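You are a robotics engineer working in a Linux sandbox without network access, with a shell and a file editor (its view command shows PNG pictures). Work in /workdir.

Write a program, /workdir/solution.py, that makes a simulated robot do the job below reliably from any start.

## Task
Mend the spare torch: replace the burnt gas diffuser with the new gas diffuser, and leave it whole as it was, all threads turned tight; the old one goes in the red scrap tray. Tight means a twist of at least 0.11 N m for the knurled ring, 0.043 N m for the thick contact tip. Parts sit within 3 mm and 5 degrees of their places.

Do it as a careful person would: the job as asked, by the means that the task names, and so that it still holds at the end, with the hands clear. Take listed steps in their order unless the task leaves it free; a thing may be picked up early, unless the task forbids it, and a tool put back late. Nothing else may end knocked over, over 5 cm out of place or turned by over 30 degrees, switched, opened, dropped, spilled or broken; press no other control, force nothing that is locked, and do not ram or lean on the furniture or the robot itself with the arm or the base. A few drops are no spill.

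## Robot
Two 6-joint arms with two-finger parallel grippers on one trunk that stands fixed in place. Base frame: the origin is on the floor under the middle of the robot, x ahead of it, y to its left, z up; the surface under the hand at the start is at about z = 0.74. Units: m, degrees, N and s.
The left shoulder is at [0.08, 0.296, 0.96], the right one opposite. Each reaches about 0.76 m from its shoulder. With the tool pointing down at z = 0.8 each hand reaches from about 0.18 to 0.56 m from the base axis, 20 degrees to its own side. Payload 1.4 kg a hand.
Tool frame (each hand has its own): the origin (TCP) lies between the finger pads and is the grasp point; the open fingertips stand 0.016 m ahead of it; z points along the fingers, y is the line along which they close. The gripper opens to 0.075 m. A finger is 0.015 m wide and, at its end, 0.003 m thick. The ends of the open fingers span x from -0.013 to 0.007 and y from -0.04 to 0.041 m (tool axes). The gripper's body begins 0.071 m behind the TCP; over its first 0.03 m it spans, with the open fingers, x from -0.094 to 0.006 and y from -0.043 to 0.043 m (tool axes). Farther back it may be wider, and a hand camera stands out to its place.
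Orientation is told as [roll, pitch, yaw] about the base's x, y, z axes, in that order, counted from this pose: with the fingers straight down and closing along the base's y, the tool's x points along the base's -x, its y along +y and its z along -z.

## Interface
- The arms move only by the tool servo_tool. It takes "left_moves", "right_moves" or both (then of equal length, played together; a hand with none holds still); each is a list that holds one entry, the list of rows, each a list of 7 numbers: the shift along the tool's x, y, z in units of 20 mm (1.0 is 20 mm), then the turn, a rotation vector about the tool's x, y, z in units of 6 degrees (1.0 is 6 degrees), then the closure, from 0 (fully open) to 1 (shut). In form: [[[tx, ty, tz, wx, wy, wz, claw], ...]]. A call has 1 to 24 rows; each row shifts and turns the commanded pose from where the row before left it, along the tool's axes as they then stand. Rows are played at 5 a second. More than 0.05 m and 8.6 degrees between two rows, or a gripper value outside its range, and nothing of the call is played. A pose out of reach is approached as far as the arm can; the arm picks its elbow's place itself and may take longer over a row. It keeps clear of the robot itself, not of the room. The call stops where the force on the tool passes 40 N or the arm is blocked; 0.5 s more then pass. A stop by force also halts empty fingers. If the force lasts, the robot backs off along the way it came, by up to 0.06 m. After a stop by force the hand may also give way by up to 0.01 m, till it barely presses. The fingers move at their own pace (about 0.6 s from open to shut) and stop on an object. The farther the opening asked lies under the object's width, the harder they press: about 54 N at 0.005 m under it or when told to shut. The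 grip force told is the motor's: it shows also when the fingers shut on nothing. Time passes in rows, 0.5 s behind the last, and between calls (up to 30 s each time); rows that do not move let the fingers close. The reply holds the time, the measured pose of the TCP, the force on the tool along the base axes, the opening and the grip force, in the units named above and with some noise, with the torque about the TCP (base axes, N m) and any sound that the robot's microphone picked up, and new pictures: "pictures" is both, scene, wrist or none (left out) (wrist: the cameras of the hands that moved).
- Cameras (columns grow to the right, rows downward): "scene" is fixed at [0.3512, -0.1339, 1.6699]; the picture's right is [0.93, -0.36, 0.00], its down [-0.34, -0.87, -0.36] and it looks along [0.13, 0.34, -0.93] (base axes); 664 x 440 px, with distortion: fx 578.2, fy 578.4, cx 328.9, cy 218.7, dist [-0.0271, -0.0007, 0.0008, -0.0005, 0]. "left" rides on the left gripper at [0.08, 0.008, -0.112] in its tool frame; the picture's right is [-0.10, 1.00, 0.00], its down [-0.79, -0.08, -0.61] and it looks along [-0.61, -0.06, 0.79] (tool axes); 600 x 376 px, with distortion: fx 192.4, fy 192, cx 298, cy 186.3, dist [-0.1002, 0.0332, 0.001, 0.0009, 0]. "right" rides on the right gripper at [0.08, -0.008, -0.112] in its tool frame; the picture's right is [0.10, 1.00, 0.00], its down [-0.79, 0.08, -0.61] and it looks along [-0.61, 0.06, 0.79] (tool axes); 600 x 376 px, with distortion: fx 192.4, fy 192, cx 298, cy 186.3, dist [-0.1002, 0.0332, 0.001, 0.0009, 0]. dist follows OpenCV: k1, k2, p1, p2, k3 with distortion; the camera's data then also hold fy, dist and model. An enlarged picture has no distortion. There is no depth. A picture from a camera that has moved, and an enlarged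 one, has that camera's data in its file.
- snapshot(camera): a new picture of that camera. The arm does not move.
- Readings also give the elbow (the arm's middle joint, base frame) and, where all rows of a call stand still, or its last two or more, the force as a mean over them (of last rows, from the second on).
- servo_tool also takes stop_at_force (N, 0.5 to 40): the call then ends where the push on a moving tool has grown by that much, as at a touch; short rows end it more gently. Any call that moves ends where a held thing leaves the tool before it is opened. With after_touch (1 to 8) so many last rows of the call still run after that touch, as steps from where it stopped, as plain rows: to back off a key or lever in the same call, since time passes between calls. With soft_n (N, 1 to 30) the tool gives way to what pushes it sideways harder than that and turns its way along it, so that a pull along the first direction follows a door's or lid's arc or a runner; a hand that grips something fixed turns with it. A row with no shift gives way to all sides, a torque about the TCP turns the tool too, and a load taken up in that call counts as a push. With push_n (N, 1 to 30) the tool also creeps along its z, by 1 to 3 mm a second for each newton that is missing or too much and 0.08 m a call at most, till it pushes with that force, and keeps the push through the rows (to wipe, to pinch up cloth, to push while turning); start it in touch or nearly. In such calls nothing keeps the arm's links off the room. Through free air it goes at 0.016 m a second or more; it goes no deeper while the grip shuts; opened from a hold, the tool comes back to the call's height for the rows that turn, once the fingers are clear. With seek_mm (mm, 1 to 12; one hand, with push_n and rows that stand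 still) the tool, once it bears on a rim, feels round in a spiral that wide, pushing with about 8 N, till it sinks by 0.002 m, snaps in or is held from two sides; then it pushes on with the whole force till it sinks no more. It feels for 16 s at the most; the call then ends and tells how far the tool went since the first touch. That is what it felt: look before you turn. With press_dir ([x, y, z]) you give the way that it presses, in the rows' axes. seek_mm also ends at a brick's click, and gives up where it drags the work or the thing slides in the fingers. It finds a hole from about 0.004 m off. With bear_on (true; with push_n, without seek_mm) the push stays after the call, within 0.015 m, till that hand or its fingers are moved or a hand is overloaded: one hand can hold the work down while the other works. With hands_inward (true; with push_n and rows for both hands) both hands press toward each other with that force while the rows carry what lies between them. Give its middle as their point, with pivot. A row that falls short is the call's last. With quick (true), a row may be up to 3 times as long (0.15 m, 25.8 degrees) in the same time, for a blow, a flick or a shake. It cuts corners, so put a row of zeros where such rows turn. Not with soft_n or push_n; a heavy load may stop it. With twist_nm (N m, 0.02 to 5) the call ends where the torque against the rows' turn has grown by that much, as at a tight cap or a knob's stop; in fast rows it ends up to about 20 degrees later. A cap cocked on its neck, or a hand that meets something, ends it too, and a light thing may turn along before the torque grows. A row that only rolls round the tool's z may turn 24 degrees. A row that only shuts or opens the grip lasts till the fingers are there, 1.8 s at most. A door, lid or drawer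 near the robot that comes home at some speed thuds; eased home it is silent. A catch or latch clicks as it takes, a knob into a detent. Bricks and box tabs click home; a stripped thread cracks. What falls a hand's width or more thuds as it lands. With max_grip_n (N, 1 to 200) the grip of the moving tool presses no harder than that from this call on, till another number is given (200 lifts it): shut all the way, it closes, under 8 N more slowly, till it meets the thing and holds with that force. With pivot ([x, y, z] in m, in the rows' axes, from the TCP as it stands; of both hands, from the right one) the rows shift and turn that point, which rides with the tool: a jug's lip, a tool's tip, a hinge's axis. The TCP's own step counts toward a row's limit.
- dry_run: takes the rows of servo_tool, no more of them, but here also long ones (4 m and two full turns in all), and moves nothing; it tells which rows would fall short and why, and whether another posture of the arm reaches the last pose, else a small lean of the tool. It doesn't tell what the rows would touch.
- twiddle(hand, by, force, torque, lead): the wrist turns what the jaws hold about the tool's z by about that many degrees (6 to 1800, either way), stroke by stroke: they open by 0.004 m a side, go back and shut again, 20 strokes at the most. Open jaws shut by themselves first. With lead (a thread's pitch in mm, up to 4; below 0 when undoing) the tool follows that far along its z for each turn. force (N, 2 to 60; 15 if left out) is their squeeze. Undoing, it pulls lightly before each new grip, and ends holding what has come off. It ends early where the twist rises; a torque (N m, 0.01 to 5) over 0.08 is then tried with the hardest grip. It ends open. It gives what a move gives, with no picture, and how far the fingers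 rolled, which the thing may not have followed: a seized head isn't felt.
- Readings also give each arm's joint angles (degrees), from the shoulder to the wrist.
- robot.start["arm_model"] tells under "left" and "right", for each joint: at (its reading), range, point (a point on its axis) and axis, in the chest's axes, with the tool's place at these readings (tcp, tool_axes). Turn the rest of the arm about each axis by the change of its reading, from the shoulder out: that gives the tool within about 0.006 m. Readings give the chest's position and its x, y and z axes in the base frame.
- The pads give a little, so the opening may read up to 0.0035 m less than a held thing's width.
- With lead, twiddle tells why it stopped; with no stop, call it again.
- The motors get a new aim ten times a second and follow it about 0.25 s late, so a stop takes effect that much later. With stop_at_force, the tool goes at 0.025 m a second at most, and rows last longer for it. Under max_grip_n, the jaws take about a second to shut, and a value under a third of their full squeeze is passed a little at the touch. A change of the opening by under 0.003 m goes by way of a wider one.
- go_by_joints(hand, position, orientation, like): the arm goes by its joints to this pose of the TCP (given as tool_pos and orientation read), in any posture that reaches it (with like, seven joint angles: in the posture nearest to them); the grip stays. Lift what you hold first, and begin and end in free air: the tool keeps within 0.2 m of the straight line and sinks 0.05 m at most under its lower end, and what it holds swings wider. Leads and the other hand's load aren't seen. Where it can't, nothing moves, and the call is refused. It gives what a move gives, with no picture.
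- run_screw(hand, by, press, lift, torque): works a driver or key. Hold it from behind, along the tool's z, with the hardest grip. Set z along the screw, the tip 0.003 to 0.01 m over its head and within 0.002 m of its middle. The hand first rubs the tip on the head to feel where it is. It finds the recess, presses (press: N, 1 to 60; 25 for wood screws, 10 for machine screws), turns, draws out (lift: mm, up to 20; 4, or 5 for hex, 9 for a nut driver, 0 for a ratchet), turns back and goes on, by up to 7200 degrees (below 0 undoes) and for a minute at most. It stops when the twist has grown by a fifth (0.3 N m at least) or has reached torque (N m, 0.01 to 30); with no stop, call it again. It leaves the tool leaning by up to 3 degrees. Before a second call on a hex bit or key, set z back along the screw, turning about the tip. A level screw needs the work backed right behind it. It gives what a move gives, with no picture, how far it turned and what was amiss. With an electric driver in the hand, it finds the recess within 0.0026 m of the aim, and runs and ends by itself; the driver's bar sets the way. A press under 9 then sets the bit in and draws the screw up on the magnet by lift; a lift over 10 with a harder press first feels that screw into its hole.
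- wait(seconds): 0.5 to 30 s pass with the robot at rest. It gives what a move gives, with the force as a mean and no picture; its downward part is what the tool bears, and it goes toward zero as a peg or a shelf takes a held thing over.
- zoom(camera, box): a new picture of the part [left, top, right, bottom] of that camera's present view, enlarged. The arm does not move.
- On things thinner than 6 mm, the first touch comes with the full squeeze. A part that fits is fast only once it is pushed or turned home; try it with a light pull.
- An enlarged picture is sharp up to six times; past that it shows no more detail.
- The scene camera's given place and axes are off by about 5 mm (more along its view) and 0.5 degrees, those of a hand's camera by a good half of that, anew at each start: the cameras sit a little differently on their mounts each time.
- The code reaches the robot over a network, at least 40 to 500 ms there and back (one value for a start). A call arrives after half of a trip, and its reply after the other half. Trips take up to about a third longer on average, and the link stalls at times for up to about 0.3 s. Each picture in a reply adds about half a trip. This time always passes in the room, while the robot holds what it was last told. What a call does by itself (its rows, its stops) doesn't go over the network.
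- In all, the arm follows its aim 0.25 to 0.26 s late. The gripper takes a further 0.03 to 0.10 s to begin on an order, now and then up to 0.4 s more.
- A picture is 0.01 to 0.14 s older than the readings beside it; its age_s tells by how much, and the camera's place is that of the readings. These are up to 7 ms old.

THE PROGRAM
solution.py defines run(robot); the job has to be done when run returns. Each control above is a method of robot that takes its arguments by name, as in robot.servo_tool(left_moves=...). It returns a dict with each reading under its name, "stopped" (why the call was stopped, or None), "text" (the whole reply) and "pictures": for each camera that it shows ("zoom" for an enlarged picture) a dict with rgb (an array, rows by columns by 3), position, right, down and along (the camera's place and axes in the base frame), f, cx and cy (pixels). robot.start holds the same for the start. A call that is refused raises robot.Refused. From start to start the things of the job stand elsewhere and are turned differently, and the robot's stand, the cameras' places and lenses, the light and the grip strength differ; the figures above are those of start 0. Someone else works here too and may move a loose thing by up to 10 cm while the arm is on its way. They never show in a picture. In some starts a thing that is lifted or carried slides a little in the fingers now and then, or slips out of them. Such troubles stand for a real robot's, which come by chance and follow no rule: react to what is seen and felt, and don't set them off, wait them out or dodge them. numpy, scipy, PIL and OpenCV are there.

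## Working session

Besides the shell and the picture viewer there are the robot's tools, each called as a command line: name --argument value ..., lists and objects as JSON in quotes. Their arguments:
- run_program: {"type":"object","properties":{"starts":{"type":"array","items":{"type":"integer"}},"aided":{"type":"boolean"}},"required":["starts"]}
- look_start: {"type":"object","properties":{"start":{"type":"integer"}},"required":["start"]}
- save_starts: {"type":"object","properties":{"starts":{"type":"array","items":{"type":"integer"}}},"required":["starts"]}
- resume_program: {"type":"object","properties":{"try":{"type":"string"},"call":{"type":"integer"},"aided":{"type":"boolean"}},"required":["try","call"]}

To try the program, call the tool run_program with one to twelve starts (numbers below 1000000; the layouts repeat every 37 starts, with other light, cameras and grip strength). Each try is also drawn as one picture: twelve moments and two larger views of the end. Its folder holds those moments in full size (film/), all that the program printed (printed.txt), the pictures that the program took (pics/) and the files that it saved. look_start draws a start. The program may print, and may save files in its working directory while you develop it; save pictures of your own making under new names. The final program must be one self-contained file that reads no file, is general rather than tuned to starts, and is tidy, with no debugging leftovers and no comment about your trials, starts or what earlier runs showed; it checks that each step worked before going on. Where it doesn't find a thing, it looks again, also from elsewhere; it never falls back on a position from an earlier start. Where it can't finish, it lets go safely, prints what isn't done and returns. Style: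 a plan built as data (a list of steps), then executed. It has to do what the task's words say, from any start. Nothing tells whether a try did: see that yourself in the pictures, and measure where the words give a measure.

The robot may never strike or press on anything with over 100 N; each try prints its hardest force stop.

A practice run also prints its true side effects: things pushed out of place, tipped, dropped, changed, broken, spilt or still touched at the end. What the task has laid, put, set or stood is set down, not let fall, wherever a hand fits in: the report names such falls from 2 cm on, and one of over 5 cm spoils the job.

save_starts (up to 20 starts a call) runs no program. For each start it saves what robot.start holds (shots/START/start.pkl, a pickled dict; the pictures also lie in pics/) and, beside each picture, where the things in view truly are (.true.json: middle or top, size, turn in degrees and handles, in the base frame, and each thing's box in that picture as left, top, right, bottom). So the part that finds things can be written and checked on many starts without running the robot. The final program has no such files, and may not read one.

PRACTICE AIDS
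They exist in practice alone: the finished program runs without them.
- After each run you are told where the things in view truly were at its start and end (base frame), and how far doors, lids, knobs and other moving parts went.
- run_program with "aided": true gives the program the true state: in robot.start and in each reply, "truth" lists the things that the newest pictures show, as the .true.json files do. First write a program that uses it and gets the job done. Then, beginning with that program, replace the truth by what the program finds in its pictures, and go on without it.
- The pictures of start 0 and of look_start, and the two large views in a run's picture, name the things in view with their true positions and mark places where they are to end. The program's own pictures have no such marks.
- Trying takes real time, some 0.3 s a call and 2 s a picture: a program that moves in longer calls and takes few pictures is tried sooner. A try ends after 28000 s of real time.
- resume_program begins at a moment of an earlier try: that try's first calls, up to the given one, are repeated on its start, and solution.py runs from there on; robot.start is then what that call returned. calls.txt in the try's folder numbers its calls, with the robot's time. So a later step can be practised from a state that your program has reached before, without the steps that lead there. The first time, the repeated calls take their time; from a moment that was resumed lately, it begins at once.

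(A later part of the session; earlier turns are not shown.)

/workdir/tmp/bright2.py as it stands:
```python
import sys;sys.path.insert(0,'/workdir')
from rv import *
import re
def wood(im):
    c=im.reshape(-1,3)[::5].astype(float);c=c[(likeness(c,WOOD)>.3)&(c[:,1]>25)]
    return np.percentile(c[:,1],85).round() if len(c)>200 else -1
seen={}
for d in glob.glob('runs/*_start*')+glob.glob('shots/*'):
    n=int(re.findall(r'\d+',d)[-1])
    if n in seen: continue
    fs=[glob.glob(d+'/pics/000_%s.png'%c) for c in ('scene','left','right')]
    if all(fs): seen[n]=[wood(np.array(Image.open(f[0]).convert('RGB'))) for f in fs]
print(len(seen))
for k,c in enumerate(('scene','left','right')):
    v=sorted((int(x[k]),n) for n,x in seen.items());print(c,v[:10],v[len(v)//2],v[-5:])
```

save_starts --starts '[489,490,491,492,493,494,495,496,497,498,499,500,501,502,503,504,505,506,507,508]'

```text
shots/489: start.pkl, pics/000_scene.true.json, pics/000_right.true.json, pics/000_left.true.json
shots/490: start.pkl, pics/000_scene.true.json, pics/000_right.true.json, pics/000_left.true.json
shots/491: start.pkl, pics/000_scene.true.json, pics/000_right.true.json, pics/000_left.true.json
shots/492: start.pkl, pics/000_scene.true.json, pics/000_right.true.json, pics/000_left.true.json
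shots/493: start.pkl, pics/000_scene.true.json, pics/000_right.true.json, pics/000_left.true.json
shots/494: start.pkl, pics/000_scene.true.json, pics/000_right.true.json, pics/000_left.true.json
shots/495: start.pkl, pics/000_scene.true.json, pics/000_right.true.json, pics/000_left.true.json
shots/496: start.pkl, pics/000_scene.true.json, pics/000_right.true.json, pics/000_left.true.json
shots/497: start.pkl, pics/000_scene.true.json, pics/000_right.true.json, pics/000_left.true.json
shots/498: start.pkl, pics/000_scene.true.json, pics/000_right.true.json, pics/000_left.true.json
shots/499: start.pkl, pics/000_scene.true.json, pics/000_right.true.json, pics/000_left.true.json
shots/500: start.pkl, pics/000_scene.true.json, pics/000_right.true.json, pics/000_left.true.json
shots/501: start.pkl, pics/000_scene.true.json, pics/000_right.true.json, pics/000_left.true.json
shots/502: start.pkl, pics/000_scene.true.json, pics/000_right.true.json, pics/000_left.true.json
shots/503: start.pkl, pics/000_scene.true.json, pics/000_right.true.json, pics/000_left.true.json
shots/504: start.pkl, pics/000_scene.true.json, pics/000_right.true.json, pics/000_left.true.json
shots/505: start.pkl, pics/000_scene.true.json, pics/000_right.true.json, pics/000_left.true.json
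shots/506: start.pkl, pics/000_scene.true.json, pics/000_right.true.json, pics/000_left.true.json
shots/507: start.pkl, pics/000_scene.true.json, pics/000_right.true.json, pics/000_left.true.json
shots/508: start.pkl, pics/000_scene.true.json, pics/000_right.true.json, pics/000_left.true.json
```

```bash
cd /workdir && python3 tmp/bright2.py
```

```text
192
scene [(117, 482), (130, 43), (140, 384), (140, 390), (145, 42), (146, 453), (147, 495), (149, 120), (149, 452), (150, 47)] (173, 6) [(210, 3), (211, 75), (213, 0), (213, 428), (225, 466)]
left [(64, 31), (125, 387), (134, 55), (135, 409), (136, 13), (143, 474), (144, 80), (145, 20), (149, 1), (149, 39)] (171, 12) [(204, 77), (204, 431), (205, 430), (217, 447), (226, 27)]
right [(117, 501), (141, 385), (143, 30), (149, 380), (151, 31), (152, 399), (152, 407), (152, 454), (153, 14), (153, 475)] (181, 23) [(217, 490), (218, 456), (219, 47), (220, 384), (221, 49)]
```

```bash
cd /workdir && ls && cat src/c_parts.py
```

```text
aims.py
ana.py
ba0.py
build.py
cal0.py
cal1.py
chk.py
ck.py
devh.py
e1.py
e10.py
e11.py
e12.py
e13.py
e14.py
e15.py
e16.py
e17.py
e18.py
e19.py
e2.py
e20.py
e3.py
e4.py
e5.py
e6.py
e7.py
e8.py
e9.py
ed.py
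fing0.py
kin.py
lib.py
mont.py
pics
runs
rv.py
shots
solution.py
src
src_017
src_019
src_022
src_025
src_028
src_033
src_old
start0
tmp
tr.py
trk0.py
vis0.py


# ---------------------------------------------------------------- round parts

class Part:
    """A round part of the torch, with lengths given in mm.

    section: radius and height of its corners; tint: its hue; seat: the height of its foot on the torch;
    hold, width, force: how high above its foot, how wide and how hard it is gripped;
    ledges: the heights where it can catch on its way down the stem, each with the play there;
    turns, twist: the length of its thread and the torque (N m) to which it is tightened."""

    def __init__(self, name, section, tint, seat, hold, width, force, ledges=((91, 0.7),), turns=0, twist=0.0):
        self.name, self.tint, self.force, self.turns, self.twist = name, tint, force, turns, twist
        self.profile, self.ledges = MM * np.array(section), MM * np.array(ledges)
        self.seat, self.hold, self.width = MM * seat, MM * hold, MM * width
        self.radius, self.height = self.profile.max(0)


STEM_TOP = 0.091
PITCH = 0.001
SLEEVE = [(6.1, 0), (10.1, 0), (10.35, 0.4), (10.35, 21.7), (6.1, 22), (5.4, 21.2), (5.4, 1.4), (6.1, 0)]
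NOZZLE = Part("nozzle", [(12.5, 0), (14.3, 0), (14.3, 18), (14, 56), (11, 86), (9, 86), (12.5, 0)],
              tint=(0.47, 0.3), seat=38, hold=30, width=28, force=40,
              ledges=[(121, 2.5), (87, 1.5), (75, 1.0), (53, 0.7)])
TIP = Part("contact tip", [(0, 0), (1.4, 0), (3, 3), (3, 8), (6, 8.2), (6, 29), (3.4, 37.6), (0.6, 38), (0, 38)],
           tint=(0.55, 0.3), seat=83, hold=13, width=12, force=30, turns=4, twist=0.085)
RING = Part("knurled ring", [(5.9, 0), (8.7, 0), (9.1, 0.6), (9.1, 11), (8.5, 12), (6.2, 12), (5.5, 11.1), (5.5, 1.4),
                             (5.9, 0)], tint=(0.2, 0.5), seat=75, hold=4.5, width=17.5, force=42, turns=3, twist=0.165)
BURNT = Part("burnt diffuser", SLEEVE, tint=(0.22, 0.12), seat=53, hold=6, width=20.7, force=22)
NEW = Part("new diffuser", SLEEVE, tint=(0.02, 0.03), seat=53, hold=6, width=20.7, force=22)


def solid_edges(profile, eye, spacing=0.0012):
    """The visible rims and outline of a body turned from a profile of (radius, height) pairs.

    Returns points and the edges' directions there."""
    bearing, far = np.arctan2(eye[1], eye[0]), np.hypot(*eye[:2])
    points, along = [], []
    for (r0, z0), (r1, z1) in zip(profile, profile[1:]):
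        turns = bearing + np.linspace(0, 2 * np.pi, int(2 * np.pi * r0 / spacing), endpoint=False)
        points += [(r0 * np.cos(a), r0 * np.sin(a), z0) for a in turns]
        along += [(-np.sin(a), np.cos(a), 0) for a in turns]
        touch = (r0 + (r1 - r0) * (eye[2] - z0) / (z1 - z0)) / far if z1 - z0 > 2 * spacing else 1
        for a in bearing + np.array([-1, 1]) * np.arccos(touch) if abs(touch) < 1 else ():
            ends = np.array([(r * np.cos(a), r * np.sin(a), z) for r, z in ((r0, z0), (r1, z1))])
            line = np.linspace(*ends, int((z1 - z0) / spacing) + 1)[1:-1]
            points += list(line)
            along += [unit(ends[1] - ends[0])] * len(line)
    points, along = np.array(points), np.array(along)
    seen = ~pierces(profile, points, unit(eye - points))
    return points[seen], along[seen]


def pierces(profile, points, ways):
    """Whether rays from points run through the body."""
    cell, low = 0.0001, profile[:, 1].min() - 0.001
    section = np.zeros((int(np.ptp(profile[:, 1]) / cell) + 20, int(profile[:, 0].max() / cell) + 10), np.uint8)
    section = cv2.erode(cv2.fillPoly(section, [np.int32(np.round((profile - [0, low]) / cell))], 1), np.ones((3, 3)))
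    rays = points[:, None] + ways[:, None] * np.geomspace(0.0008, 0.1, 50)[:, None]
    rows = np.round((rays[..., 2] - low) / cell).astype(int).clip(0, len(section) - 1)
    columns = np.round(np.hypot(rays[..., 0], rays[..., 1]) / cell).astype(int).clip(0, section.shape[1] - 1)
    return section[rows, columns].any(1)


def twists(x=(0,), y=(0,), z=(0,), pitch=(0,), yaw=(0,)):
    """All combinations of some shifts and turns."""
    return np.array(list(itertools.product(x, y, z, (0,), pitch, yaw)), float)


def span(reach, step):
    return step * np.arange(-(reach // step), reach // step + 1)


def shown_edges(view, profile, at):
    """The edges of a round part that face a camera: points in the part's frame, pixels and normals."""
    eye = view.pose[:3, 3]
    model, along = solid_edges(profile, carry(inverse(at), eye))
    points, along = carry(at, model), along @ at[:3, :3].T
    return (model, *view.normals(points, along, np.cross(points - eye, along)))


def likeliest(view, profile, guess, starts, blur=1.0, mask=None):
    """The one of some twists of a guess that lays a part's edges on the strongest ones, after their strength.

    With a mask, edges count only as far as the mask fills them."""
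    tones = np.sqrt(cv2.GaussianBlur(view.rgb, (0, 0), blur) + 4)
    model, _, normal = shown_edges(view, profile, guess)
    strengths = []
    for some in np.array_split(starts, len(starts) // 1000 + 1):
        turns = Rotation.from_rotvec(np.radians(some[:, 3:])).as_matrix() @ guess[:3, :3]
        pixels = view.project(model @ turns.transpose(0, 2, 1) + (guess[:3, 3] + some[:, :3])[:, None])
        step = view.sample(pixels + 2 * blur * normal, tones) - view.sample(pixels - 2 * blur * normal, tones)
        strength = np.tanh(np.linalg.norm(step, axis=-1) / 1.5).mean(1)
        strengths += list(strength if mask is None else strength * filling(view, pixels, mask) ** 2)
    return max(strengths), starts[np.argmax(strengths)]


def filling(view, outlines, mask):
    """The mean of a mask just within each of some outlines."""
    inner = 0.82 * outlines + 0.18 * outlines.mean(1, keepdims=True)
    return (view.sample(inner, mask) * view.shows(inner)).mean(1)


def colour_mask(view, part):
    """How far each pixel goes with a part's hue rather than with that of board, tray, plate or table."""
    own, *others = (likeness(cv2.blur(view.rgb, (3, 3)), tint) for tint in (part.tint, WOOD, RED, GREY, BLUE))
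    return np.float32(np.minimum(own / (np.max(others, 0) + 0.01), 1))


def fit_solid(view, profile, guess, sizes, starts):
    """Fits a round part to the edges in a picture, beginning at the likeliest of some twists of a guess.

    `sizes` tells how large the twist may be. Returns the share of the edges that fit, and the pose."""
    values, spread = likeliest(view, profile, guess, starts)[1], np.diag(sizes) ** 2
    for reach in (8, 4, 3):
        model, pixels, normal = shown_edges(view, profile, nudged(guess, values))
        offsets, colours, shown = view.profiles(pixels, normal, reach + 3)
        slope = 2 * np.linalg.norm(ndimage.gaussian_filter1d(np.sqrt(colours + 4), 2.0, axis=1, order=1), axis=-1)
        good = shown & (slope > 0.12) & (abs(offsets) <= reach)
        offset, score = best_peaks(offsets, slope, good * np.tanh(slope / 0.6) / (1 + 2 * (offsets / reach) ** 2))
        values, _, miss = fit_edges(lambda v: view.project(carry(nudged(guess, v), model)), values, spread,
                                    pixels + offset[:, None] * normal, normal, 0.3 * score, max(1.2, reach / 3))
    return np.mean((score > 0) & (abs(miss) < 1.5)), nudged(guess, values)


def fit_standing(view, part, place, reach, rise=0.0001):
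    starts = twists(span(reach, 0.0007), span(reach, 0.0007), span(2 * rise, 0.0007))
    return fit_solid(view, part.profile, frame(origin=place), [reach, reach, rise, 0.1, 0.1, 0.01], starts)


def fits_lying(view, part, place, reach):
    """The likeliest fits, by edges and colour, of a part that lies with its middle within `reach` of a place."""
    profile, step = part.profile - [0, part.height / 2], max(part.height / 30, 0.0009)
    blur = 0.6 * step * view.focal[0] / np.linalg.norm(view.pose[:3, 3] - place)
    starts, mask, rough = twists(span(reach, step), span(reach, step)), colour_mask(view, part), []
    for yaw, propped in itertools.product(range(0, 360, 10), (0, 0.01)):
        guess = pose(place + (part.radius + propped) * UP, yaw, 90)
        strength, twist = likeliest(view, profile, guess, starts, blur, mask)
        rough.append((strength, nudged(guess, twist)))
    starts = twists(span(1.4 * step, step / 3), span(1.4 * step, step / 3), yaw=span(6, 1.5))
    for _, guess in sorted(rough, key=lambda found: -found[0])[:16]:
        share, middle = fit_solid(view, profile, guess, [0.005, 0.005, 0.005, 8, 8, 8], starts)
        yield share * filling(view, shown_edges(view, profile, middle)[1][None], mask)[0], middle


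def mistaken(view, part, middle):
    """Whether what shows around a point is the other diffuser."""
    across = span(0.61 * part.radius, 0.3 * part.radius)
    colours = view.sample(view.project(middle + twists(across, across)[None, :, :3]))
    return part is (BURNT if np.median(colours, (0, 1)).min() > 72 else NEW)


# ---------------------------------------------------------------- cameras

Block = namedtuple("Block", "x y half_x half_y top yaw", defaults=[0.0])

WORK_AREA = (-0.27, 0.2, -0.4, 0.4)
TABLE_AREA = (-0.3, 0.23, -0.48, 0.62)


def peaks(grid, score, apart, count):
    """The points of a grid where a score is highest, so many cells apart."""
    rows, columns = np.nonzero((score == ndimage.maximum_filter(score, 2 * apart + 1)) & (score > 0))
    order = np.argsort(-score[rows, columns])[:count]
    return grid[rows[order], columns[order]]


def find_tray(view):
    """The red tray as a block, if the picture shows it."""
    grid = level_grid(WORK_AREA, 0.016, 0.002)
    red = ndimage.binary_opening(likeness(view.colours(grid), RED) > 0.4, np.ones((3, 3)))
    for middle in peaks(grid, ndimage.gaussian_filter(red * 1.0, 18) - 0.25, 20, 1):
        points = grid[red & (np.linalg.norm(grid - middle, axis=-1) < 0.085)]
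        (x, y), size, yaw = cv2.minAreaRect(np.float32(points[:, :2] / MM))
        if 70 < min(size) and max(size) < 140:
            return Block(x * MM, y * MM, *np.where(np.equal(size, max(size)), 0.056, 0.046), 0.028, yaw)
    return None


def holds_scrap(view, tray):
    """Whether something of a diffuser's size hides the tray's red floor."""
    x, y = tray.half_x - 0.009, tray.half_y - 0.009
    colours = view.colours(carry(pose([tray.x, tray.y, 0], tray.yaw), level_grid((-x, x, -y, y), 0.016, 0.001)))
    redness = colours[..., 0] - colours[..., 1]
    return ndimage.binary_opening((redness < 0.45 * np.median(redness)) & colours.any(-1), np.ones((5, 5))).sum() > 120


def likely_places(view, part, area, heights, before=None):
    """Where a part's colour, at some heights, stands out from what is around it or from an earlier view."""
    floor, scores = floor_under(level_grid(area, 0.0, 0.0015)), []
    for height in heights:
        colours = view.colours(floor + height * UP)
        if before is None:
            paleness = np.uint8(colours.min(-1))
            paler = paleness * 1.0 - cv2.medianBlur(paleness, 61)
            odd = paler * (1 - inside(PLATE, floor) / 2) if part is NEW else -paler
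        else:
            odd = abs(colours - before.colours(floor + height * UP)).max(-1)
        score = np.maximum(odd - 15, 0) * likeness(colours, part.tint) * colours.any(-1)
        scores.append(ndimage.gaussian_filter(score, part.radius / 0.002))
    return list(peaks(floor, np.prod(scores, 0) - 1, 12, 5))


class Camera:
    """One of the robot's cameras; `eye` is its pose on the bench."""

    eye = np.eye(4)

    def __init__(self, robot, name):
        self.robot, self.name, self.gains = robot, name, np.ones(3, np.float32)
        self.lens = View(robot.start["pictures"][name])

    def picture(self, box):
        """An enlarged picture of a part of the view, given in shares of it."""
        box = (np.reshape(box, (2, 2)) * self.lens.size).ravel()
        view = View(self.robot.zoom(camera=self.name, box=[int(round(v)) for v in box])["pictures"]["zoom"])
        view.pose, view.rgb = self.eye, view.rgb * self.gains
        return view

    def balance(self, view, wood):
        """Takes the colour cast out of a view and all later ones, going by the hue that the wood has in it."""
        red, blue = np.subtract(WOOD, wood)
        change = np.exp([red, 0, -blue], dtype=np.float32)
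        self.gains, view.rgb = self.gains * change, view.rgb * change

    def picture_of(self, points):
        pixels = self.lens.project(points, self.eye).reshape(-1, 2) / self.lens.size
        half = np.clip(np.ptp(pixels, axis=0).max() / 2, 1 / 12, 0.5)
        middle = np.clip((pixels.min(0) + pixels.max(0)) / 2, half, 1 - half)
        return self.picture(np.r_[middle - half, middle + half])

    def closeup(self, point, size):
        return self.picture_of(point + size * np.vstack([np.eye(3), -np.eye(3)]))

    def sees_on_stem(self, part, seat):
        """Whether a part is on the torch's stem, be it a little high or askew."""
        view = self.closeup(seat + UP * part.height / 2, part.height / 2 + 0.015)
        share, at = fit_standing(view, part, seat, 0.0025, 0.002)
        filled = filling(view, shown_edges(view, part.profile, at)[1][None], colour_mask(view, part))[0]
        self.note("on_stem", self.name, part.name, at[:3, 3] * 1e3, share, filled)  # dev
        return share * filled > 0.32

    def spot(self, part, place, reach, rise=0.0001):
        """Where a standing part's foot is, if it shows within `reach` of a place and `rise` of its height."""
        view = self.closeup(place + UP * part.height / 2, part.height / 2 + 0.012 + reach)
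        share, at = fit_standing(view, part, place, reach, rise)
        self.note("spot", self.name, part.name, place * 1e3, np.r_[at[:3, 3] * 1e3, angles(at)[1:]], share)  # dev
        return at[:3, 3] if share > 0.42 and not mistaken(view, part, at[:3, 3] + UP * part.height / 2) else None

    def make_out(self, part, place):
        """The pose of a part's middle, if it stands or lies near a place."""
        view = self.closeup(place + UP * part.height / 3, 0.8 * part.height + 0.016)
        share, foot = fit_standing(view, part, place, part.radius + 0.004)
        share, at = best([(share, shifted(foot, UP * part.height / 2)),
                          *fits_lying(view, part, place, part.height / 2 + 0.003)])
        self.note("make_out", self.name, part.name, place * 1e3, at[:3, 3] * 1e3, at[:3, 2], share)  # dev
        return at if share > 0.52 and not mistaken(view, part, at[:3, 3]) else None


def match(view, outer, weights, area, yaws, wood=WOOD):
    """How well a pattern of weights over an outer area can meet the wood in a view, and at which level pose."""
    model = level_grid(outer, 0.0, 0.004)
    pattern, matches = np.float32(weights(model)), []
    for yaw in yaws:
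        grid = carry(pose([0, 0, 0], yaw), level_grid(area, 0.0, 0.004))
        fit = cv2.matchTemplate(np.float32(likeness(view.colours(grid), wood)), pattern, cv2.TM_CCOEFF)
        peak = np.unravel_index(fit.argmax(), fit.shape)
        matches.append((fit[peak] / (pattern.var() * pattern.size), pose(grid[peak], yaw) @ pose(-model[0, 0])))
    return best(matches)


class Overview(Camera):
    """The fixed camera, which finds the board and with it the bench frame."""

    def __init__(self, robot):
        super().__init__(robot, "scene")
        level = pose([0, 0, 0.74 - TABLE])
        view = self.picture((0, 0, 1, 1))
        view.pose = inverse(level) @ view.told
        matches = [(*match(view, np.add(BOARD, (-0.03, 0.03) * 2), lambda at: inside(BOARD, at) & ~inside(PLATE, at),
                           (0.05, 1.0, -0.9, 0.9), range(-40, 41, 2), wood), wood)
                   for wood in WOOD + np.outer((-0.26, -0.13, 0, 0.13), (1, 0.7))]
        fit, board, wood = best(matches)
        if fit < 0.35:
            raise Trouble("the board is not to be seen")
        self.bench = level @ board
        view.pose = inverse(self.bench) @ view.told
        self.balance(view, wood)
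        self.balance(view, wood_hue(view))
        fit_outline(view, np.zeros(3), np.diag([0.01] * 3 + [0.7] * 3 + [0.002, 0.002, 1]) ** 2, (6, 3, 2))
        self.note("overview", fit, self.bench[:3, 3], angles(self.bench))  # dev
        self.eye = view.pose
        self.first_view = self.whole_view()

    def whole_view(self):
        return self.picture_of(level_grid(WORK_AREA, 0.0, 0.01))

    def find_plate(self, view):
        """The x, y and yaw of the torch's plate on the board."""
        _, at = match(view, np.add(PLATE, (-0.012, 0.012) * 2), lambda at: ~inside(PLATE, at),
                      (-0.12, 0.18, -0.19, 0.19), range(-45, 46, 3))
        plate = np.r_[at[:2, 3], angles(at)[0]]
        spread = np.diag([0.003] * 3 + [0.1] * 3 + [0.006, 0.006, 3]) ** 2
        values = fit_outline(view, plate, spread, (9, 5, 3, 2))[0]
        self.note("plate", plate * [1e3, 1e3, 1], (plate + values[6:]) * [1e3, 1e3, 1])  # dev
        self.eye = view.pose
        return plate + values[6:]
```

```bash
cd /workdir && cat src/b_view.py; diff -r src src_033 && echo same
```

```text
# ---------------------------------------------------------------- pictures

class View:
    """A picture with its camera: `told` is the pose that came with it, `pose` that on the bench."""

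    def __init__(self, picture):
        self.rgb = np.asarray(picture["rgb"], np.float32)
        self.size = np.array(self.rgb.shape[1::-1])
        self.focal = np.array([picture["f"], picture.get("fy", picture["f"])])
        self.centre = np.array([picture["cx"], picture["cy"]])
        self.dist = np.array(picture.get("dist", np.zeros(5)), float)
        u, _, vt = np.linalg.svd(np.array([picture[k] for k in ("right", "down", "along")]).T)
        self.told = frame(u @ vt, picture["position"])
        self.pose = self.told

    def project(self, points, camera=None):
        seen = carry(inverse(self.pose if camera is None else camera), points)
        x, y = np.moveaxis(np.clip(seen[..., :2] / np.maximum(seen[..., 2:], 1e-4), -4, 4), -1, 0)
        k1, k2, p1, p2, k3 = self.dist
        r = x * x + y * y
        gain = 1 + r * (k1 + r * (k2 + r * k3))
        return np.stack([x * gain + 2 * p1 * x * y + p2 * (r + 2 * x * x),
                         y * gain + p1 * (r + 2 * y * y) + 2 * p2 * x * y], -1) * self.focal + self.centre

    def shows(self, pixels, margin=3):
        return ((pixels >= margin) & (pixels <= self.size - 1 - margin)).all(-1)

    def sample(self, pixels, image=None):
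        grid = np.asarray(pixels, np.float32)
        return cv2.remap(self.rgb if image is None else image, grid[..., 0], grid[..., 1],
                         cv2.INTER_LINEAR, borderMode=cv2.BORDER_REPLICATE)

    def colours(self, grid):
        """The colours of a grid of points; black where they are out of view."""
        pixels = self.project(grid)
        return self.sample(pixels) * self.shows(pixels)[..., None]

    def normals(self, points, along, across):
        """Pixels of edge points, and the edges' normals there, on the side of `across`."""
        pixels = self.project(points)
        normal = unit((self.project(points + 1e-4 * along) - pixels)[:, ::-1] * [-1, 1])
        side = ((self.project(points + 1e-4 * across) - pixels) * normal).sum(1)
        return pixels, normal * np.where(side < 0, -1, 1)[:, None]

    def profiles(self, pixels, normal, reach):
        """Colours along the normals in steps of half a pixel: offsets, colours, whether in view."""
        offsets = np.arange(-reach, reach + 0.01, 0.5)
        line = pixels[:, None] + offsets[:, None] * normal[:, None]
        aside = (normal[:, ::-1] * [-1, 1])[:, None]
        return offsets, sum(self.sample(line + k * aside) for k in (-1, 0, 1)) / 3, self.shows(line)


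def level_grid(area, height, cell):
    xs, ys = (np.arange(low, high + cell / 2, cell) for low, high in (area[:2], area[2:]))
    return np.stack(np.meshgrid(xs, ys, [height], indexing="ij"), -1)[:, :, 0]


def hue(colours):
    """Log ratios red to green and green to blue, which shadows hardly change."""
    return -np.diff(np.log(np.maximum(colours, 0) + 8), axis=-1)


def likeness(colours, wanted):
    """How near colours come to a hue, from 0 to 1."""
    return np.exp(-(((hue(colours) - wanted) / [0.17, 0.2]) ** 2).sum(-1) / 2)


def best_peaks(offsets, slope, score):
    """Per profile, the offset of the best-scoring peak of the slope, and its score."""
    peak = (slope >= np.roll(slope, 1, 1)) & (slope > np.roll(slope, -1, 1))
    score = np.where(peak, score, 0)
    k = score.argmax(1).clip(1, len(offsets) - 2)
    a, b, c = (slope[np.arange(len(k)), k + d] for d in (-1, 0, 1))
    return offsets[k] + np.clip(0.25 * (a - c) / np.minimum(a - 2 * b + c, -1e-6), -0.5, 0.5), score.max(1)


def fit_edges(pixels_of, values, spread, found, normal, weight, scale):
    """Robust fit of model edges to found ones, under a prior of zero mean and covariance `spread`.

    Returns the values, their covariance and the misses in pixels."""
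    prior = np.linalg.inv(spread)
    for soften in (2.0, 1.4, 1.0, 1.0):
        miss = ((found - pixels_of(values)) * normal).sum(1)
        lever = slopes(lambda v: (pixels_of(v) * normal).sum(1), values)
        trust = weight / (1 + (miss / (scale * soften)) ** 2) ** 2
        covariance = np.linalg.inv(lever.T @ (lever * trust[:, None]) + prior)
        values = values + covariance @ (lever.T @ (trust * miss) - prior @ values)
    return values, covariance, ((found - pixels_of(values)) * normal).sum(1)


# ---------------------------------------------------------------- the board and the torch's plate

BOARD = (-0.052, 0.188, -0.31, 0.31)
PLATE = (-0.0445, 0.0647, -0.0697, 0.0697)
HOLE = np.array([-0.0173, 0.1356, 0.012])
PLATE_TOP = 0.0118
HOLE_BOTTOM = 0.004
TABLE = -0.01
BEVEL = 0.0008
WOOD, RED, GREY, BLUE = (0.15, 0.32), (0.72, 0.03), (0.02, 0.02), (-0.16, -0.15)


def inside(area, points):
    x, y = points[..., 0], points[..., 1]
    return (area[0] < x) & (x < area[1]) & (area[2] < y) & (y < area[3])


def floor_under(points):
    floor = np.array(points, float)
    in_hole = np.linalg.norm((floor - HOLE)[..., :2], axis=-1) < 0.005
    floor[..., 2] = np.select([in_hole, inside(PLATE, floor), inside(BOARD, floor)], [HOLE_BOTTOM, PLATE_TOP, 0], TABLE)
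    return floor


def outline(eye):
    """Points on the edges of board and plate, with the way to the wood, and what each one is."""
    rows = []
    for on_plate, (x0, x1, y0, y1), counts in ((0, BOARD, (80, 30)), (1, PLATE, (36, 28))):
        sides = (((x0, y0), (x0, y1), (-1, 0), counts[0]), ((x1, y0), (x1, y1), (1, 0), counts[0]),
                 ((x0, y0), (x1, y0), (0, -1), counts[1]), ((x0, y1), (x1, y1), (0, 1), counts[1]))
        for start, end, outward, count in sides:
            faces_eye = np.dot(outward, eye[:2] - start) > 0
            z = on_plate * (0.0006 if faces_eye else PLATE_TOP) - BEVEL
            to_wood = np.multiply(outward, 1 if on_plate else -1)
            rows += [(*xy, z, *to_wood, 0, on_plate, faces_eye) for xy in np.linspace(start, end, count + 2)[1:-1]]
    rows = np.array(rows)
    return rows[:, :3], rows[:, 3:6], rows[:, 6] > 0, rows[:, 7] > 0


def wood_hue(view):
    """Hue of the board in this picture."""
    colours = view.colours(level_grid(BOARD, 0.0, 0.01))
    colours = colours[likeness(colours, WOOD) > 0.4]
    if len(colours) < 20:
        return WOOD
    return np.median(hue(colours[colours[:, 1] >= np.median(colours[:, 1])]), 0)


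def fit_outline(view, plate, spread, reaches, values=np.zeros(9)):
    """Fits camera and plate to the edges of the wood; sets view.pose.

    The nine values are a twist of the camera and a change of the plate's x, y and yaw.
    Returns them, their covariance and how many edge points fit on the board and on the plate."""
    camera = view.pose
    for reach in reaches:
        view.pose = nudged(camera, values)
        wood = wood_hue(view)
        model, to_wood, on_plate, faces_eye = outline(view.pose[:3, 3])

        def points_of(v):
            x, y, yaw = plate + v[6:]
            return np.where(on_plate[:, None], carry(pose([x, y, 0], yaw), model), model)

        pixels, normal = view.normals(points_of(values), np.cross(to_wood, UP), to_wood)
        offsets, colours, shown = view.profiles(pixels, normal, reach + 4)
        slope = 2 * ndimage.gaussian_filter1d(colours[..., 0], 1.4, axis=1, order=1)
        colours = ndimage.uniform_filter1d(colours, 3, axis=1)
        like_wood = likeness(colours, wood)
        drop = np.roll(colours[..., 0], 4, 1) / (np.roll(colours[..., 0], -4, 1) + 1)
        ends = np.where((faces_eye & ~on_plate)[:, None], drop < 0.75,
                        (np.roll(like_wood, 6, 1) < 0.4) | ((drop < 0.55) & ~faces_eye[:, None]))
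        good = shown & ends & (np.roll(like_wood, -6, 1) > 0.5) & (slope > 3) & (abs(offsets) <= reach)
        offset, score = best_peaks(offsets, slope, good * np.minimum(slope, 15) / (1 + 2 * (offsets / reach) ** 2))
        weight = (score > 0) * np.where(faces_eye & on_plate, 0.05, 1.0)
        values, covariance, miss = fit_edges(lambda v: view.project(points_of(v), nudged(camera, v)), values, spread,
                                             pixels + offset[:, None] * normal, normal, weight, max(0.6, reach / 4))
    view.pose = nudged(camera, values)
    return values, covariance, np.bincount(on_plate[(score > 0) & (abs(miss) < 0.7)], minlength=2)


# ---------------------------------------------------------------- the fingers

FINGER = MM * np.array([(6.22, 12.23, -23.5), (5.79, 7.71, -11.59), (5.77, 3.05, 14.96), (6.47, 1.91, 15.12),
                        (4.99, 0.11, 15.8), (-5.26, 0.11, 15.68), (-18.88, 0.1, 0.61)])


def fit_fingers(view, mount, opening):
    """The camera's true pose in the tool frame, from the fingers' outline against the wood."""
    model = np.vstack([np.c_[np.linspace(a, b, n + 2)[1:-1], np.tile(unit(b - a), (n, 1))]
                       for a, b, n in zip(FINGER, FINGER[1:], (6, 10, 1, 2, 6, 8))])
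    points = np.vstack([(model[:, :3] + [0, opening / 2, 0]) * [1, side, 1] for side in (-1, 1)])
    along = np.vstack([model[:, 3:] * [1, side, 1] * side for side in (-1, 1)])
    spread = np.diag([0.005] * 3 + [0.25] * 3) ** 2

    def edges(values):
        view.pose = nudged(mount, values)
        return view.normals(points, along, np.cross(points - view.pose[:3, 3], along))

    def contrast(values):
        pixels, normal = edges(values)
        inner, outer = view.sample(np.array([pixels - 4 * normal, pixels + 4 * normal]))[..., 0]
        return np.log((outer + 8) / (inner + 8)).clip(-1, 1).sum()

    steps = np.arange(-0.010, 0.0101, 0.0008)
    values = max((np.r_[mount[:3, :3] @ shift, 0, 0, 0]
                  for shift in itertools.product(steps, steps, (-0.008, -0.004, 0, 0.004, 0.008))), key=contrast)
    for reach in (10, 5, 3):
        pixels, normal = edges(values)
        offsets, colours, shown = view.profiles(pixels, normal, reach)
        slope = 2 * ndimage.gaussian_filter1d(colours[..., 0], 1.5, axis=1, order=1)
        offset, score = best_peaks(offsets, slope, slope * shown * (slope > 8))
        values, _, miss = fit_edges(lambda v: view.project(points, nudged(mount, v)), values, spread,
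                                    pixels + offset[:, None] * normal, normal, 2.0 * (score > 0), reach / 2.5)
    if ((score > 0) & (abs(miss) < 1.2)).sum() < 34:
        raise Trouble("the fingers do not show clearly in the hand's camera")
    return nudged(mount, values)

same
```

```bash
cd /workdir && cat src/e_hand.py
```

```text
# ---------------------------------------------------------------- handling parts

SPINNERS = (0, 3, 4, 5)
SWEEP = 100
GAPE = 0.018

# Points of the hand in the tool frame; on a finger, y counts from its pad.
FINGER_HULL = MM * np.array([(5, 3, 16), (6, 6, 0), (6, 12, -24), (6, 20, -50),
                             (-5, 3, 16), (-19, 4, 0), (-32, 6, -12), (-45, 8, -24), (-58, 11, -37), (-70, 14, -50)])
BODY_HULL = MM * np.array([*itertools.product((-94, -60, -27, 6), (-43, -15, 15, 43), [-71]),
                           *itertools.product((55, 80, 105), (-30, 0, 30), [-88]),
                           *itertools.product((-94, 6), (-43, 0, 43), (-120, -170, -220))])
LINE_OF_SIGHT = MM * np.linspace((20, 0, -16), (60, 0, -80), 5)


def distances(points, blocks):
    """How far the nearest of some blocks is from each point."""
    away = [np.full(points.shape[:-1], 1.0)]
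    for block in blocks:
        x, y, z = np.moveaxis(carry(inverse(pose([block.x, block.y, block.top], block.yaw)), points), -1, 0)
        away.append(np.max([abs(x) - block.half_x, abs(y) - block.half_y, z], axis=0))
    return np.min(away, axis=0)


def leaning(lean, hold=0.0):
    """The grip of a hand that leans toward its camera's side, with the fingertips so high above a part's foot."""
    return inverse(pose(hold * UP, 0, -lean))


class Hand(Arm):
    """An arm that handles round parts.

    `grip` is the pose in the hand of the part held or aimed at, `turn` the hand's yaw from its heading,
    `favoured` the turn that it tries first, `turns_out` how far it has turned the threaded parts from their seats."""

    def __init__(self, robot, side):
        super().__init__(robot, side)
        self.part, self.grip, self.turn, self.favoured = None, np.eye(4), 0.0, 0.0
        self.turns_out = {RING: 0.0, TIP: 0.0}
        self.parked = False

    # -- choosing poses

    @property
    def foot(self):
        return (self.hand @ self.grip)[:3, 3]

    def on_stem(self, height):
        return np.r_[self.plate[:2], height]

    def on_torch(self, part):
        return self.on_stem(part.seat + PITCH * np.clip(self.turns_out.get(part, 0), 0, part.turns))

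    @property
    def in_thread(self):
        """Whether the part in the hand has entered the stem's thread."""
        x, y, z = self.foot - self.on_stem(STEM_TOP)
        return self.part.turns > 0 and np.hypot(x, y) < 0.007 and z < -0.0015

    def drawn_in(self, place, reach):
        """A place, drawn toward the shoulder until it is within some reach."""
        outward = (place - self.shoulder) * [1, 1, 0]
        return place - unit(outward) * max(np.linalg.norm(outward) - reach, 0)

    def reaches(self, goal):
        joints, miss = self.solve(goal, self.chain.home)
        return 36 < joints[ELBOW] < 150 and joints[WRIST] < 80 and miss < 4

    def eased(self, goal, grip=np.eye(4)):
        """The hand's pose that has what it grips at a goal, leaning outward as far as the arm needs."""
        axis = pose([0, 0, 0], self.heading(goal[:3, 3]))[:3, 1]
        for lean in range(0, 46):
            at = nudged(goal, np.r_[0, 0, 0, -lean * axis]) @ inverse(grip)
            if self.reaches(at):
                return at
        raise Trouble("a place is out of the %s arm's reach" % self.name)

    def holding(self, place):
        """The hand's pose that has the part upright with its foot at a place."""
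        return self.eased(pose(place, self.heading(place) + self.turn), self.grip)

    def best_turn(self, part, grip, place, blocks, turns=range(-90, 91, 10)):
        """The turn that leaves the hand and its camera's sight most room at a place, after how good it is."""
        finger = FINGER_HULL + [0, (part.width + GAPE) / 2, 0]
        hull = np.vstack([BODY_HULL, LINE_OF_SIGHT, *(finger * [1, side, 1] for side in (-1, 0, 1))])
        blocks = [b for b in blocks if b.top > place[2] + 0.003 and distances(place * [1, 1, 0], [b]) > 0]
        choices = []
        for turn in turns:
            goal = pose(place, self.heading(place) + turn) @ inverse(grip)
            room = distances(carry(goal @ inverse(HAND), hull), blocks).min()
            choices.append((min(room / MM, 12) - abs(turn - self.favoured) / 20, turn, goal))
        for merit, turn, goal in sorted(choices, key=lambda choice: -choice[0]):
            if all(self.reaches(shifted(goal, by * UP)) for by in (0.01, -0.01)):
                return merit, turn
        return -np.inf, 0

    def best_grip(self, part, places, blocks):
        """The grip that has reach and room at all places with the least lean, after how good it is."""
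        choices = []
        for lean in (0, 2, 4, 6, 8, 11, 14, 18, 22, 26, 30)[4 * (part is NOZZLE):]:
            grip = leaning(lean, part.hold)
            choices.append((min(self.best_turn(part, grip, place, blocks)[0] for place in places) - lean / 6, grip))
        return best(choices)

    def best_straddle(self, part, middle, blocks):
        """How best to grip across a lying part: merit, grip, turn and whether its top is on the camera's side."""
        place, choices = floor_under(middle[:3, 3]), []
        for lean, way in itertools.product((0, 12, 24, -15, -30, -45), (1, -1)):
            x, y = -way * middle[:2, 2]
            turn = (np.degrees(np.arctan2(y, x)) - self.heading(place) + 180) % 360 - 180
            merit = self.best_turn(part, leaning(lean), place, blocks, [turn] * int(abs(turn) < SWEEP))[0]
            choices.append((merit - abs(lean) / 10 + 3 * way, leaning(lean), turn, way > 0))
        return best(choices)

    # -- going about

    def fold(self, heading):
        shoulder = carry(self.chain.chest, self.chain.points[0])
        self.jump(pose([*shoulder[:2], 1.0], heading) @ pose([0.18, 0, 0]) @ np.diag([-1.0, 1, -1, 1]))

    def raised(self, at, height):
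        """A pose of the hand, lifted until the fingertips or what they hold are above a height."""
        lowest = self.grip if self.part else np.eye(4)
        return self.eased(shifted(at @ lowest, UP * max(height - (at @ lowest)[2, 3], 0)), lowest)

    def rise(self, height):
        goal = self.raised(self.hand, height)
        for leeway in (0.003, 0.012):
            if goal[2, 3] > self.hand[2, 3] + leeway:
                self.move(goal, stride=0.012)
        if goal[2, 3] > self.hand[2, 3] + 0.014:
            raise Trouble("something holds the %s hand down" % self.name)

    def park(self):
        """Draws the arm in, and only then swings it to its side, out of the fixed camera's way."""
        if not self.parked:
            if self.hand[2, 3] < 0.17:
                self.rise(0.17)
            self.fold(0)
            self.fold({"left": 60, "right": -80}[self.name])
            self.parked = True

    def travel(self, goal, height):
        """Goes up, across and down to a pose, with fingers and part above a height on the way."""
        if self.parked:
            self.fold(0)
            self.parked = False
        self.rise(height)
        self.reset_aim()
        self.move(self.raised(goal, height), self.eased(goal))

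    def calibrate(self):
        """Learns from pictures where the camera sits on the hand and how the arm's readings err."""
        side = np.sign(self.shoulder[1])
        for x, y in ((-0.06, 0.17 * side), (-0.01, 0.24 * side), (-0.01, 0.13 * side), (-0.06, -0.13 * side)):
            try:
                self.travel(pose([x, y, 0.14], 0, 5), 0.17)
                self.find_mount()
                break
            except Trouble as trouble:
                print("Looking again, since %s." % trouble)
        else:
            raise Trouble("the %s camera's place on the hand is not known" % self.name)
        self.note("mount", gap(self.told_mount, self.mount) * [1e3, 1e3, 1e3, 1, 1, 1])  # dev
        view = self.locate()
        self.balance(view, wood_hue(view))
        place = self.drawn_in(np.array([-0.04, 0.04 * side, 0.16]), 0.45)
        for turn in (50, -50):
            self.travel(pose(place, self.heading(place) + turn, -8), 0.16)
            self.locate()
        self.note("errors", self.errors)  # dev
        self.calibrated = True

    def nears(self, place, within, slant=(0, 0)):
        """Brings the part's foot to a place, and tells whether the camera finds it within about so many mm."""
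        for leeway in (1.0, 1.15, 1.4, 1.7, 2.0, 2.5):
            self.locate()
            if self.settle(self.holding(place), np.multiply(within, leeway), 1.5 * leeway, self.grip[:3, 3], slant, 0):
                self.tell("approached", leeway, place * 1e3)  # dev
                return True
            self.settle(self.holding(place), np.multiply(within, 0.85 * leeway), 1.2 * leeway, self.grip[:3, 3], slant)
        return False

    def approach(self, place, within=(1.3, 1.3, 1.5)):
        if not self.nears(place, within):
            raise Trouble("the %s hand does not come to rest in its place" % self.name)

    def slide(self, place, stride=0.004):
        """Moves the part's foot to a place, in touch with whatever guides or stops it."""
        self.move(self.holding(place), stride=stride, free=False)
        self.tell("slid", place * 1e3)  # dev

    def heave(self, by):
        """Lifts or lowers the hand by the shoulder alone, along a known arc; returns how far it went."""
        before = self.hand[2, 3]
        end = self.joints + np.eye(6)[SHOULDER] * by / self.levers(self.joints)[2, SHOULDER]
        self.follow(np.linspace(self.joints, end, 7)[1:], free=False, hold=3)
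        self.tell("heaved", by * 1e3, (self.hand[2, 3] - before) * 1e3)  # dev
        return self.hand[2, 3] - before

    # -- gripping

    def pinch(self, part):
        self.rest()
        self.shut(part.force)
        self.part = part
        self.feel()

    def note_grip(self, place):
        """Takes what the hand holds to be upright, with its foot at a place."""
        self.grip = inverse(self.hand) @ pose(place, angles(self.hand)[0])

    def grasp(self, part, place):
        """Shuts the fingers on a part that stands at a place."""
        self.pinch(part)
        self.locate()
        self.note_grip(place)
        self.tell("grasped")  # dev

    @property
    def holds(self):
        return self.part is not None and self.claw == 1 and -3.5 * MM < self.opening - self.part.width < 1.5 * MM

    def feel(self):
        if not self.holds:
            raise Trouble("the %s is not in the fingers" % self.part.name)

    def inspect(self):
        """Looks how the part sits in the fingers: as it did, unless a slide fits the picture much better.

        A part that points at the camera shows no slide."""
        self.feel()
        part, before = self.part, self.grip
        travel = max(before[2, 3] + part.height, 0)
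        middle = carry(self.hand @ before, UP * (part.height - travel) / 2)
        view = self.closeup(middle, (part.height + travel) / 2 + 0.008)
        view.pose = inverse(HAND) @ self.mount
        guess = pose(before[:3, 3] * [1, 0, 1], 0, angles(before)[1])
        aside, tilts = span(0.0051, 0.0005), span(9, 3)
        firm_share, firm = fit_solid(view, part.profile, guess, [0.003, 0.0005, 0.0001, 1, 4, 0.01],
                                     twists(aside, pitch=tilts))
        slides = twists(aside, z=np.arange(0.003, -travel, -0.001), pitch=tilts)
        slides[:, :3] = slides[:, :3] @ guess[:3, :3].T
        slid_share, slid = fit_solid(view, part.profile, guess, [0.01, 0.0005, 0.02, 1, 4, 0.01], slides)
        self.note("inspect", part.name, show(self.grip), show(firm), firm_share, show(slid), slid_share)  # dev
        self.grip = slid if slid_share > firm_share + 0.06 and angles(before)[1] > -30 else firm
        if before[2, 3] - self.grip[2, 3] > max(0.004, part.height / 8):
            raise Trouble("the %s has slid in the fingers" % part.name)

    def release(self):
        self.rest()
        self.open(self.part.width + GAPE)
        self.part = None

    # -- fitting

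    def wiggle(self):
        """Rocks the soft wrist, so that a part that bears on a chamfer slides off it."""
        turns = np.radians(np.arange(0, 900, 45))
        sway = np.outer(3.0 * np.sin(turns), np.eye(6)[3]) + np.outer(2.0 * np.cos(turns), np.eye(6)[4])
        self.play([*(self.aim + sway), *[self.aim] * 2])
        self.tell("wiggled")  # dev

    def enter(self, mouth, play):
        """Leads the part's foot down past a mouth that leaves it some play; if it catches, also a little aside."""
        lever = self.levers(self.solve(self.holding(mouth))[0])[:3, SHOULDER]
        way = lever / lever[2]
        if self.foot[2] > mouth[2] + 0.01:
            self.slide(mouth + 0.006 * UP, stride=0.006)
        for aside in MM * np.array([0, 0, -1.2, 1.2, -2.3, 2.3]):
            self.nears(mouth + 0.004 * way + aside * self.holding(mouth)[:3, 0], (play / MM, play / MM, 2), way[:2])
            self.heave(mouth[2] - 0.007 - self.foot[2])
            if self.foot[2] > mouth[2] - 0.0025:
                self.wiggle()
            self.locate()
            if self.foot[2] < mouth[2] - 0.0025:
                return
            self.slide(mouth + 0.006 * UP)
            self.inspect()
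        raise Trouble("the %s does not go into its place" % self.part.name)

    def set_down(self, place):
        """Lowers the part toward a place and on, until something bears it and it stays behind its aim.

        Above the place, only more than a sticking shoulder's lag counts."""
        if self.foot[2] > place[2] + 0.005:
            self.slide(place + 0.002 * UP)
        degree = abs(self.levers(self.joints)[2, SHOULDER])
        for depth in self.foot[2] - 0.75 * degree * np.arange(1, 14):
            before = self.foot[2]
            self.slide(np.r_[place[:2], depth])
            lag = 0.5 if self.foot[2] < place[2] + 0.0025 else 2.0
            if self.foot[2] > max(depth + lag * degree, before - 0.002):
                return
        raise Trouble("the hand meets nothing on its way down")

    def lay_down(self):
        """Lowers the part right where it is, without turning the hand."""
        self.note_grip(self.foot)
        self.turn = angles(self.hand)[0] - self.heading(self.foot)
        self.set_down(floor_under(self.foot) + 0.03 * UP)

    # -- threads

    def spin(self, turn, swing=16.0, hold=2, extra=0.0):
        """Spins the hand about the stem to a turn, while shoulder and elbow stand still."""
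        path = [self.joints]
        middle = self.on_stem(self.hand[2, 3])
        offset = frame(origin=self.grip[:3, 3] * [1, 1, 0])
        for between in np.linspace(self.turn, turn, int(abs(turn - self.turn) / swing) + 2)[1:]:
            goal = pose(middle, self.heading(middle) + between) @ inverse(offset)
            path.append(self.solve(goal, path[-1], SPINNERS)[0])
        self.follow(path[1:], free=self.part is None, hold=hold, extra=extra)
        self.turn = turn
        self.tell("spun", turn, self.aim[ROLL] - self.joints[ROLL])  # dev

    def screw(self, turn, swing, hold=2, extra=0.0):
        """Spins a threaded part with the hand, and counts its turns."""
        self.turns_out[self.part] += (turn - self.turn) / 360
        self.spin(turn, swing, hold, extra)

    def regrip(self, turn):
        """Lets a threaded part go, spins back to a turn and grips the part again."""
        part = self.part
        self.release()
        self.grip = pose(-part.hold * UP)
        self.spin(turn)
        self.approach(self.on_torch(part), (2.0, 2.0, 1.5))
        self.shut(part.force)
        self.part = part
        self.feel()

    def comes_off(self, force=4.0):
        """Pulls lightly at the part, and tells whether it came up."""
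        risen = 0.0
        for pull in (0.008, 0.011, 0.014):
            risen += self.heave(pull)
            if risen > 0.003 or np.linalg.norm(self.reply[self.name + "_contact_force"]) > force:
                break
        self.feel()
        return risen > 0.003

    def unscrew(self):
        """Turns the part out stroke by stroke; past the thread's end, a firmer pull frees one that is cocked."""
        part = self.part
        for _ in range(14):
            self.screw(SWEEP, swing=16)
            self.note_grip(self.on_torch(part))
            past = self.turns_out[part] - part.turns
            if past > -0.5 and self.comes_off(8 if past > 0.5 else 4):
                return
            self.regrip(-SWEEP)
        raise Trouble("the %s does not come off its thread" % part.name)

    def start_thread(self):
        """Turns the part into its thread under a light push from the shoulder."""
        part = self.part
        for _ in range(3):
            self.turns_out[part] = part.turns
            self.screw(-SWEEP, swing=10, extra=np.eye(6)[SHOULDER] * (DRAG[SHOULDER] + 0.6))
            if not self.comes_off():
                return
            self.spin(SWEEP)
            self.enter(self.on_stem(STEM_TOP), part.ledges[-1, 1])
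            self.set_down(self.on_stem(part.seat + PITCH * part.turns))
        raise Trouble("the %s does not take its thread" % part.name)

    def tighten(self):
        """Screws the part in, in short steps, until the wrist feels its twist on top of the running torque.

        Returns whether that came at the thread's end, as it should."""
        part, stance, torques = self.part, self.joints, [0.055] * 12
        while self.turns_out[part] > -2:
            if self.turn <= -SWEEP:
                self.regrip(SWEEP)
                stance = self.joints
            early = self.turns_out[part] > 0.5
            rising = np.mean(torques[-2:]) - np.median(torques) > 0.03 or max(torques[-8:]) - np.median(torques) > 0.09
            creep = (self.joints - stance) * np.isin(range(6), (SHOULDER, ELBOW))
            self.screw(max(self.turn - (4 if rising else 25 if early else 10), -SWEEP - 4), 9, hold=0, extra=-creep)
            torques.append(self.reply[self.name + "_ft_torque"][2])
            if np.mean(torques[-2:]) - np.median(torques) >= max(part.twist, 0.16 * early):
                self.note("tight", self.turns_out[part], np.median(torques), torques[-8:])  # dev
                return self.turns_out[part] < 0.8
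        return False

    def press_home(self):
        """Presses the part down, harder each time. Returns whether it was heard to snap in."""
        for depth in np.arange(0.004, 0.06, 0.007):
            self.slide(self.on_stem(self.part.seat - depth), stride=0.006)
            if "snap" in self.reply["text"]:
                return True
        if self.comes_off():
            raise Trouble("the %s does not snap in" % self.part.name)
        return False
```

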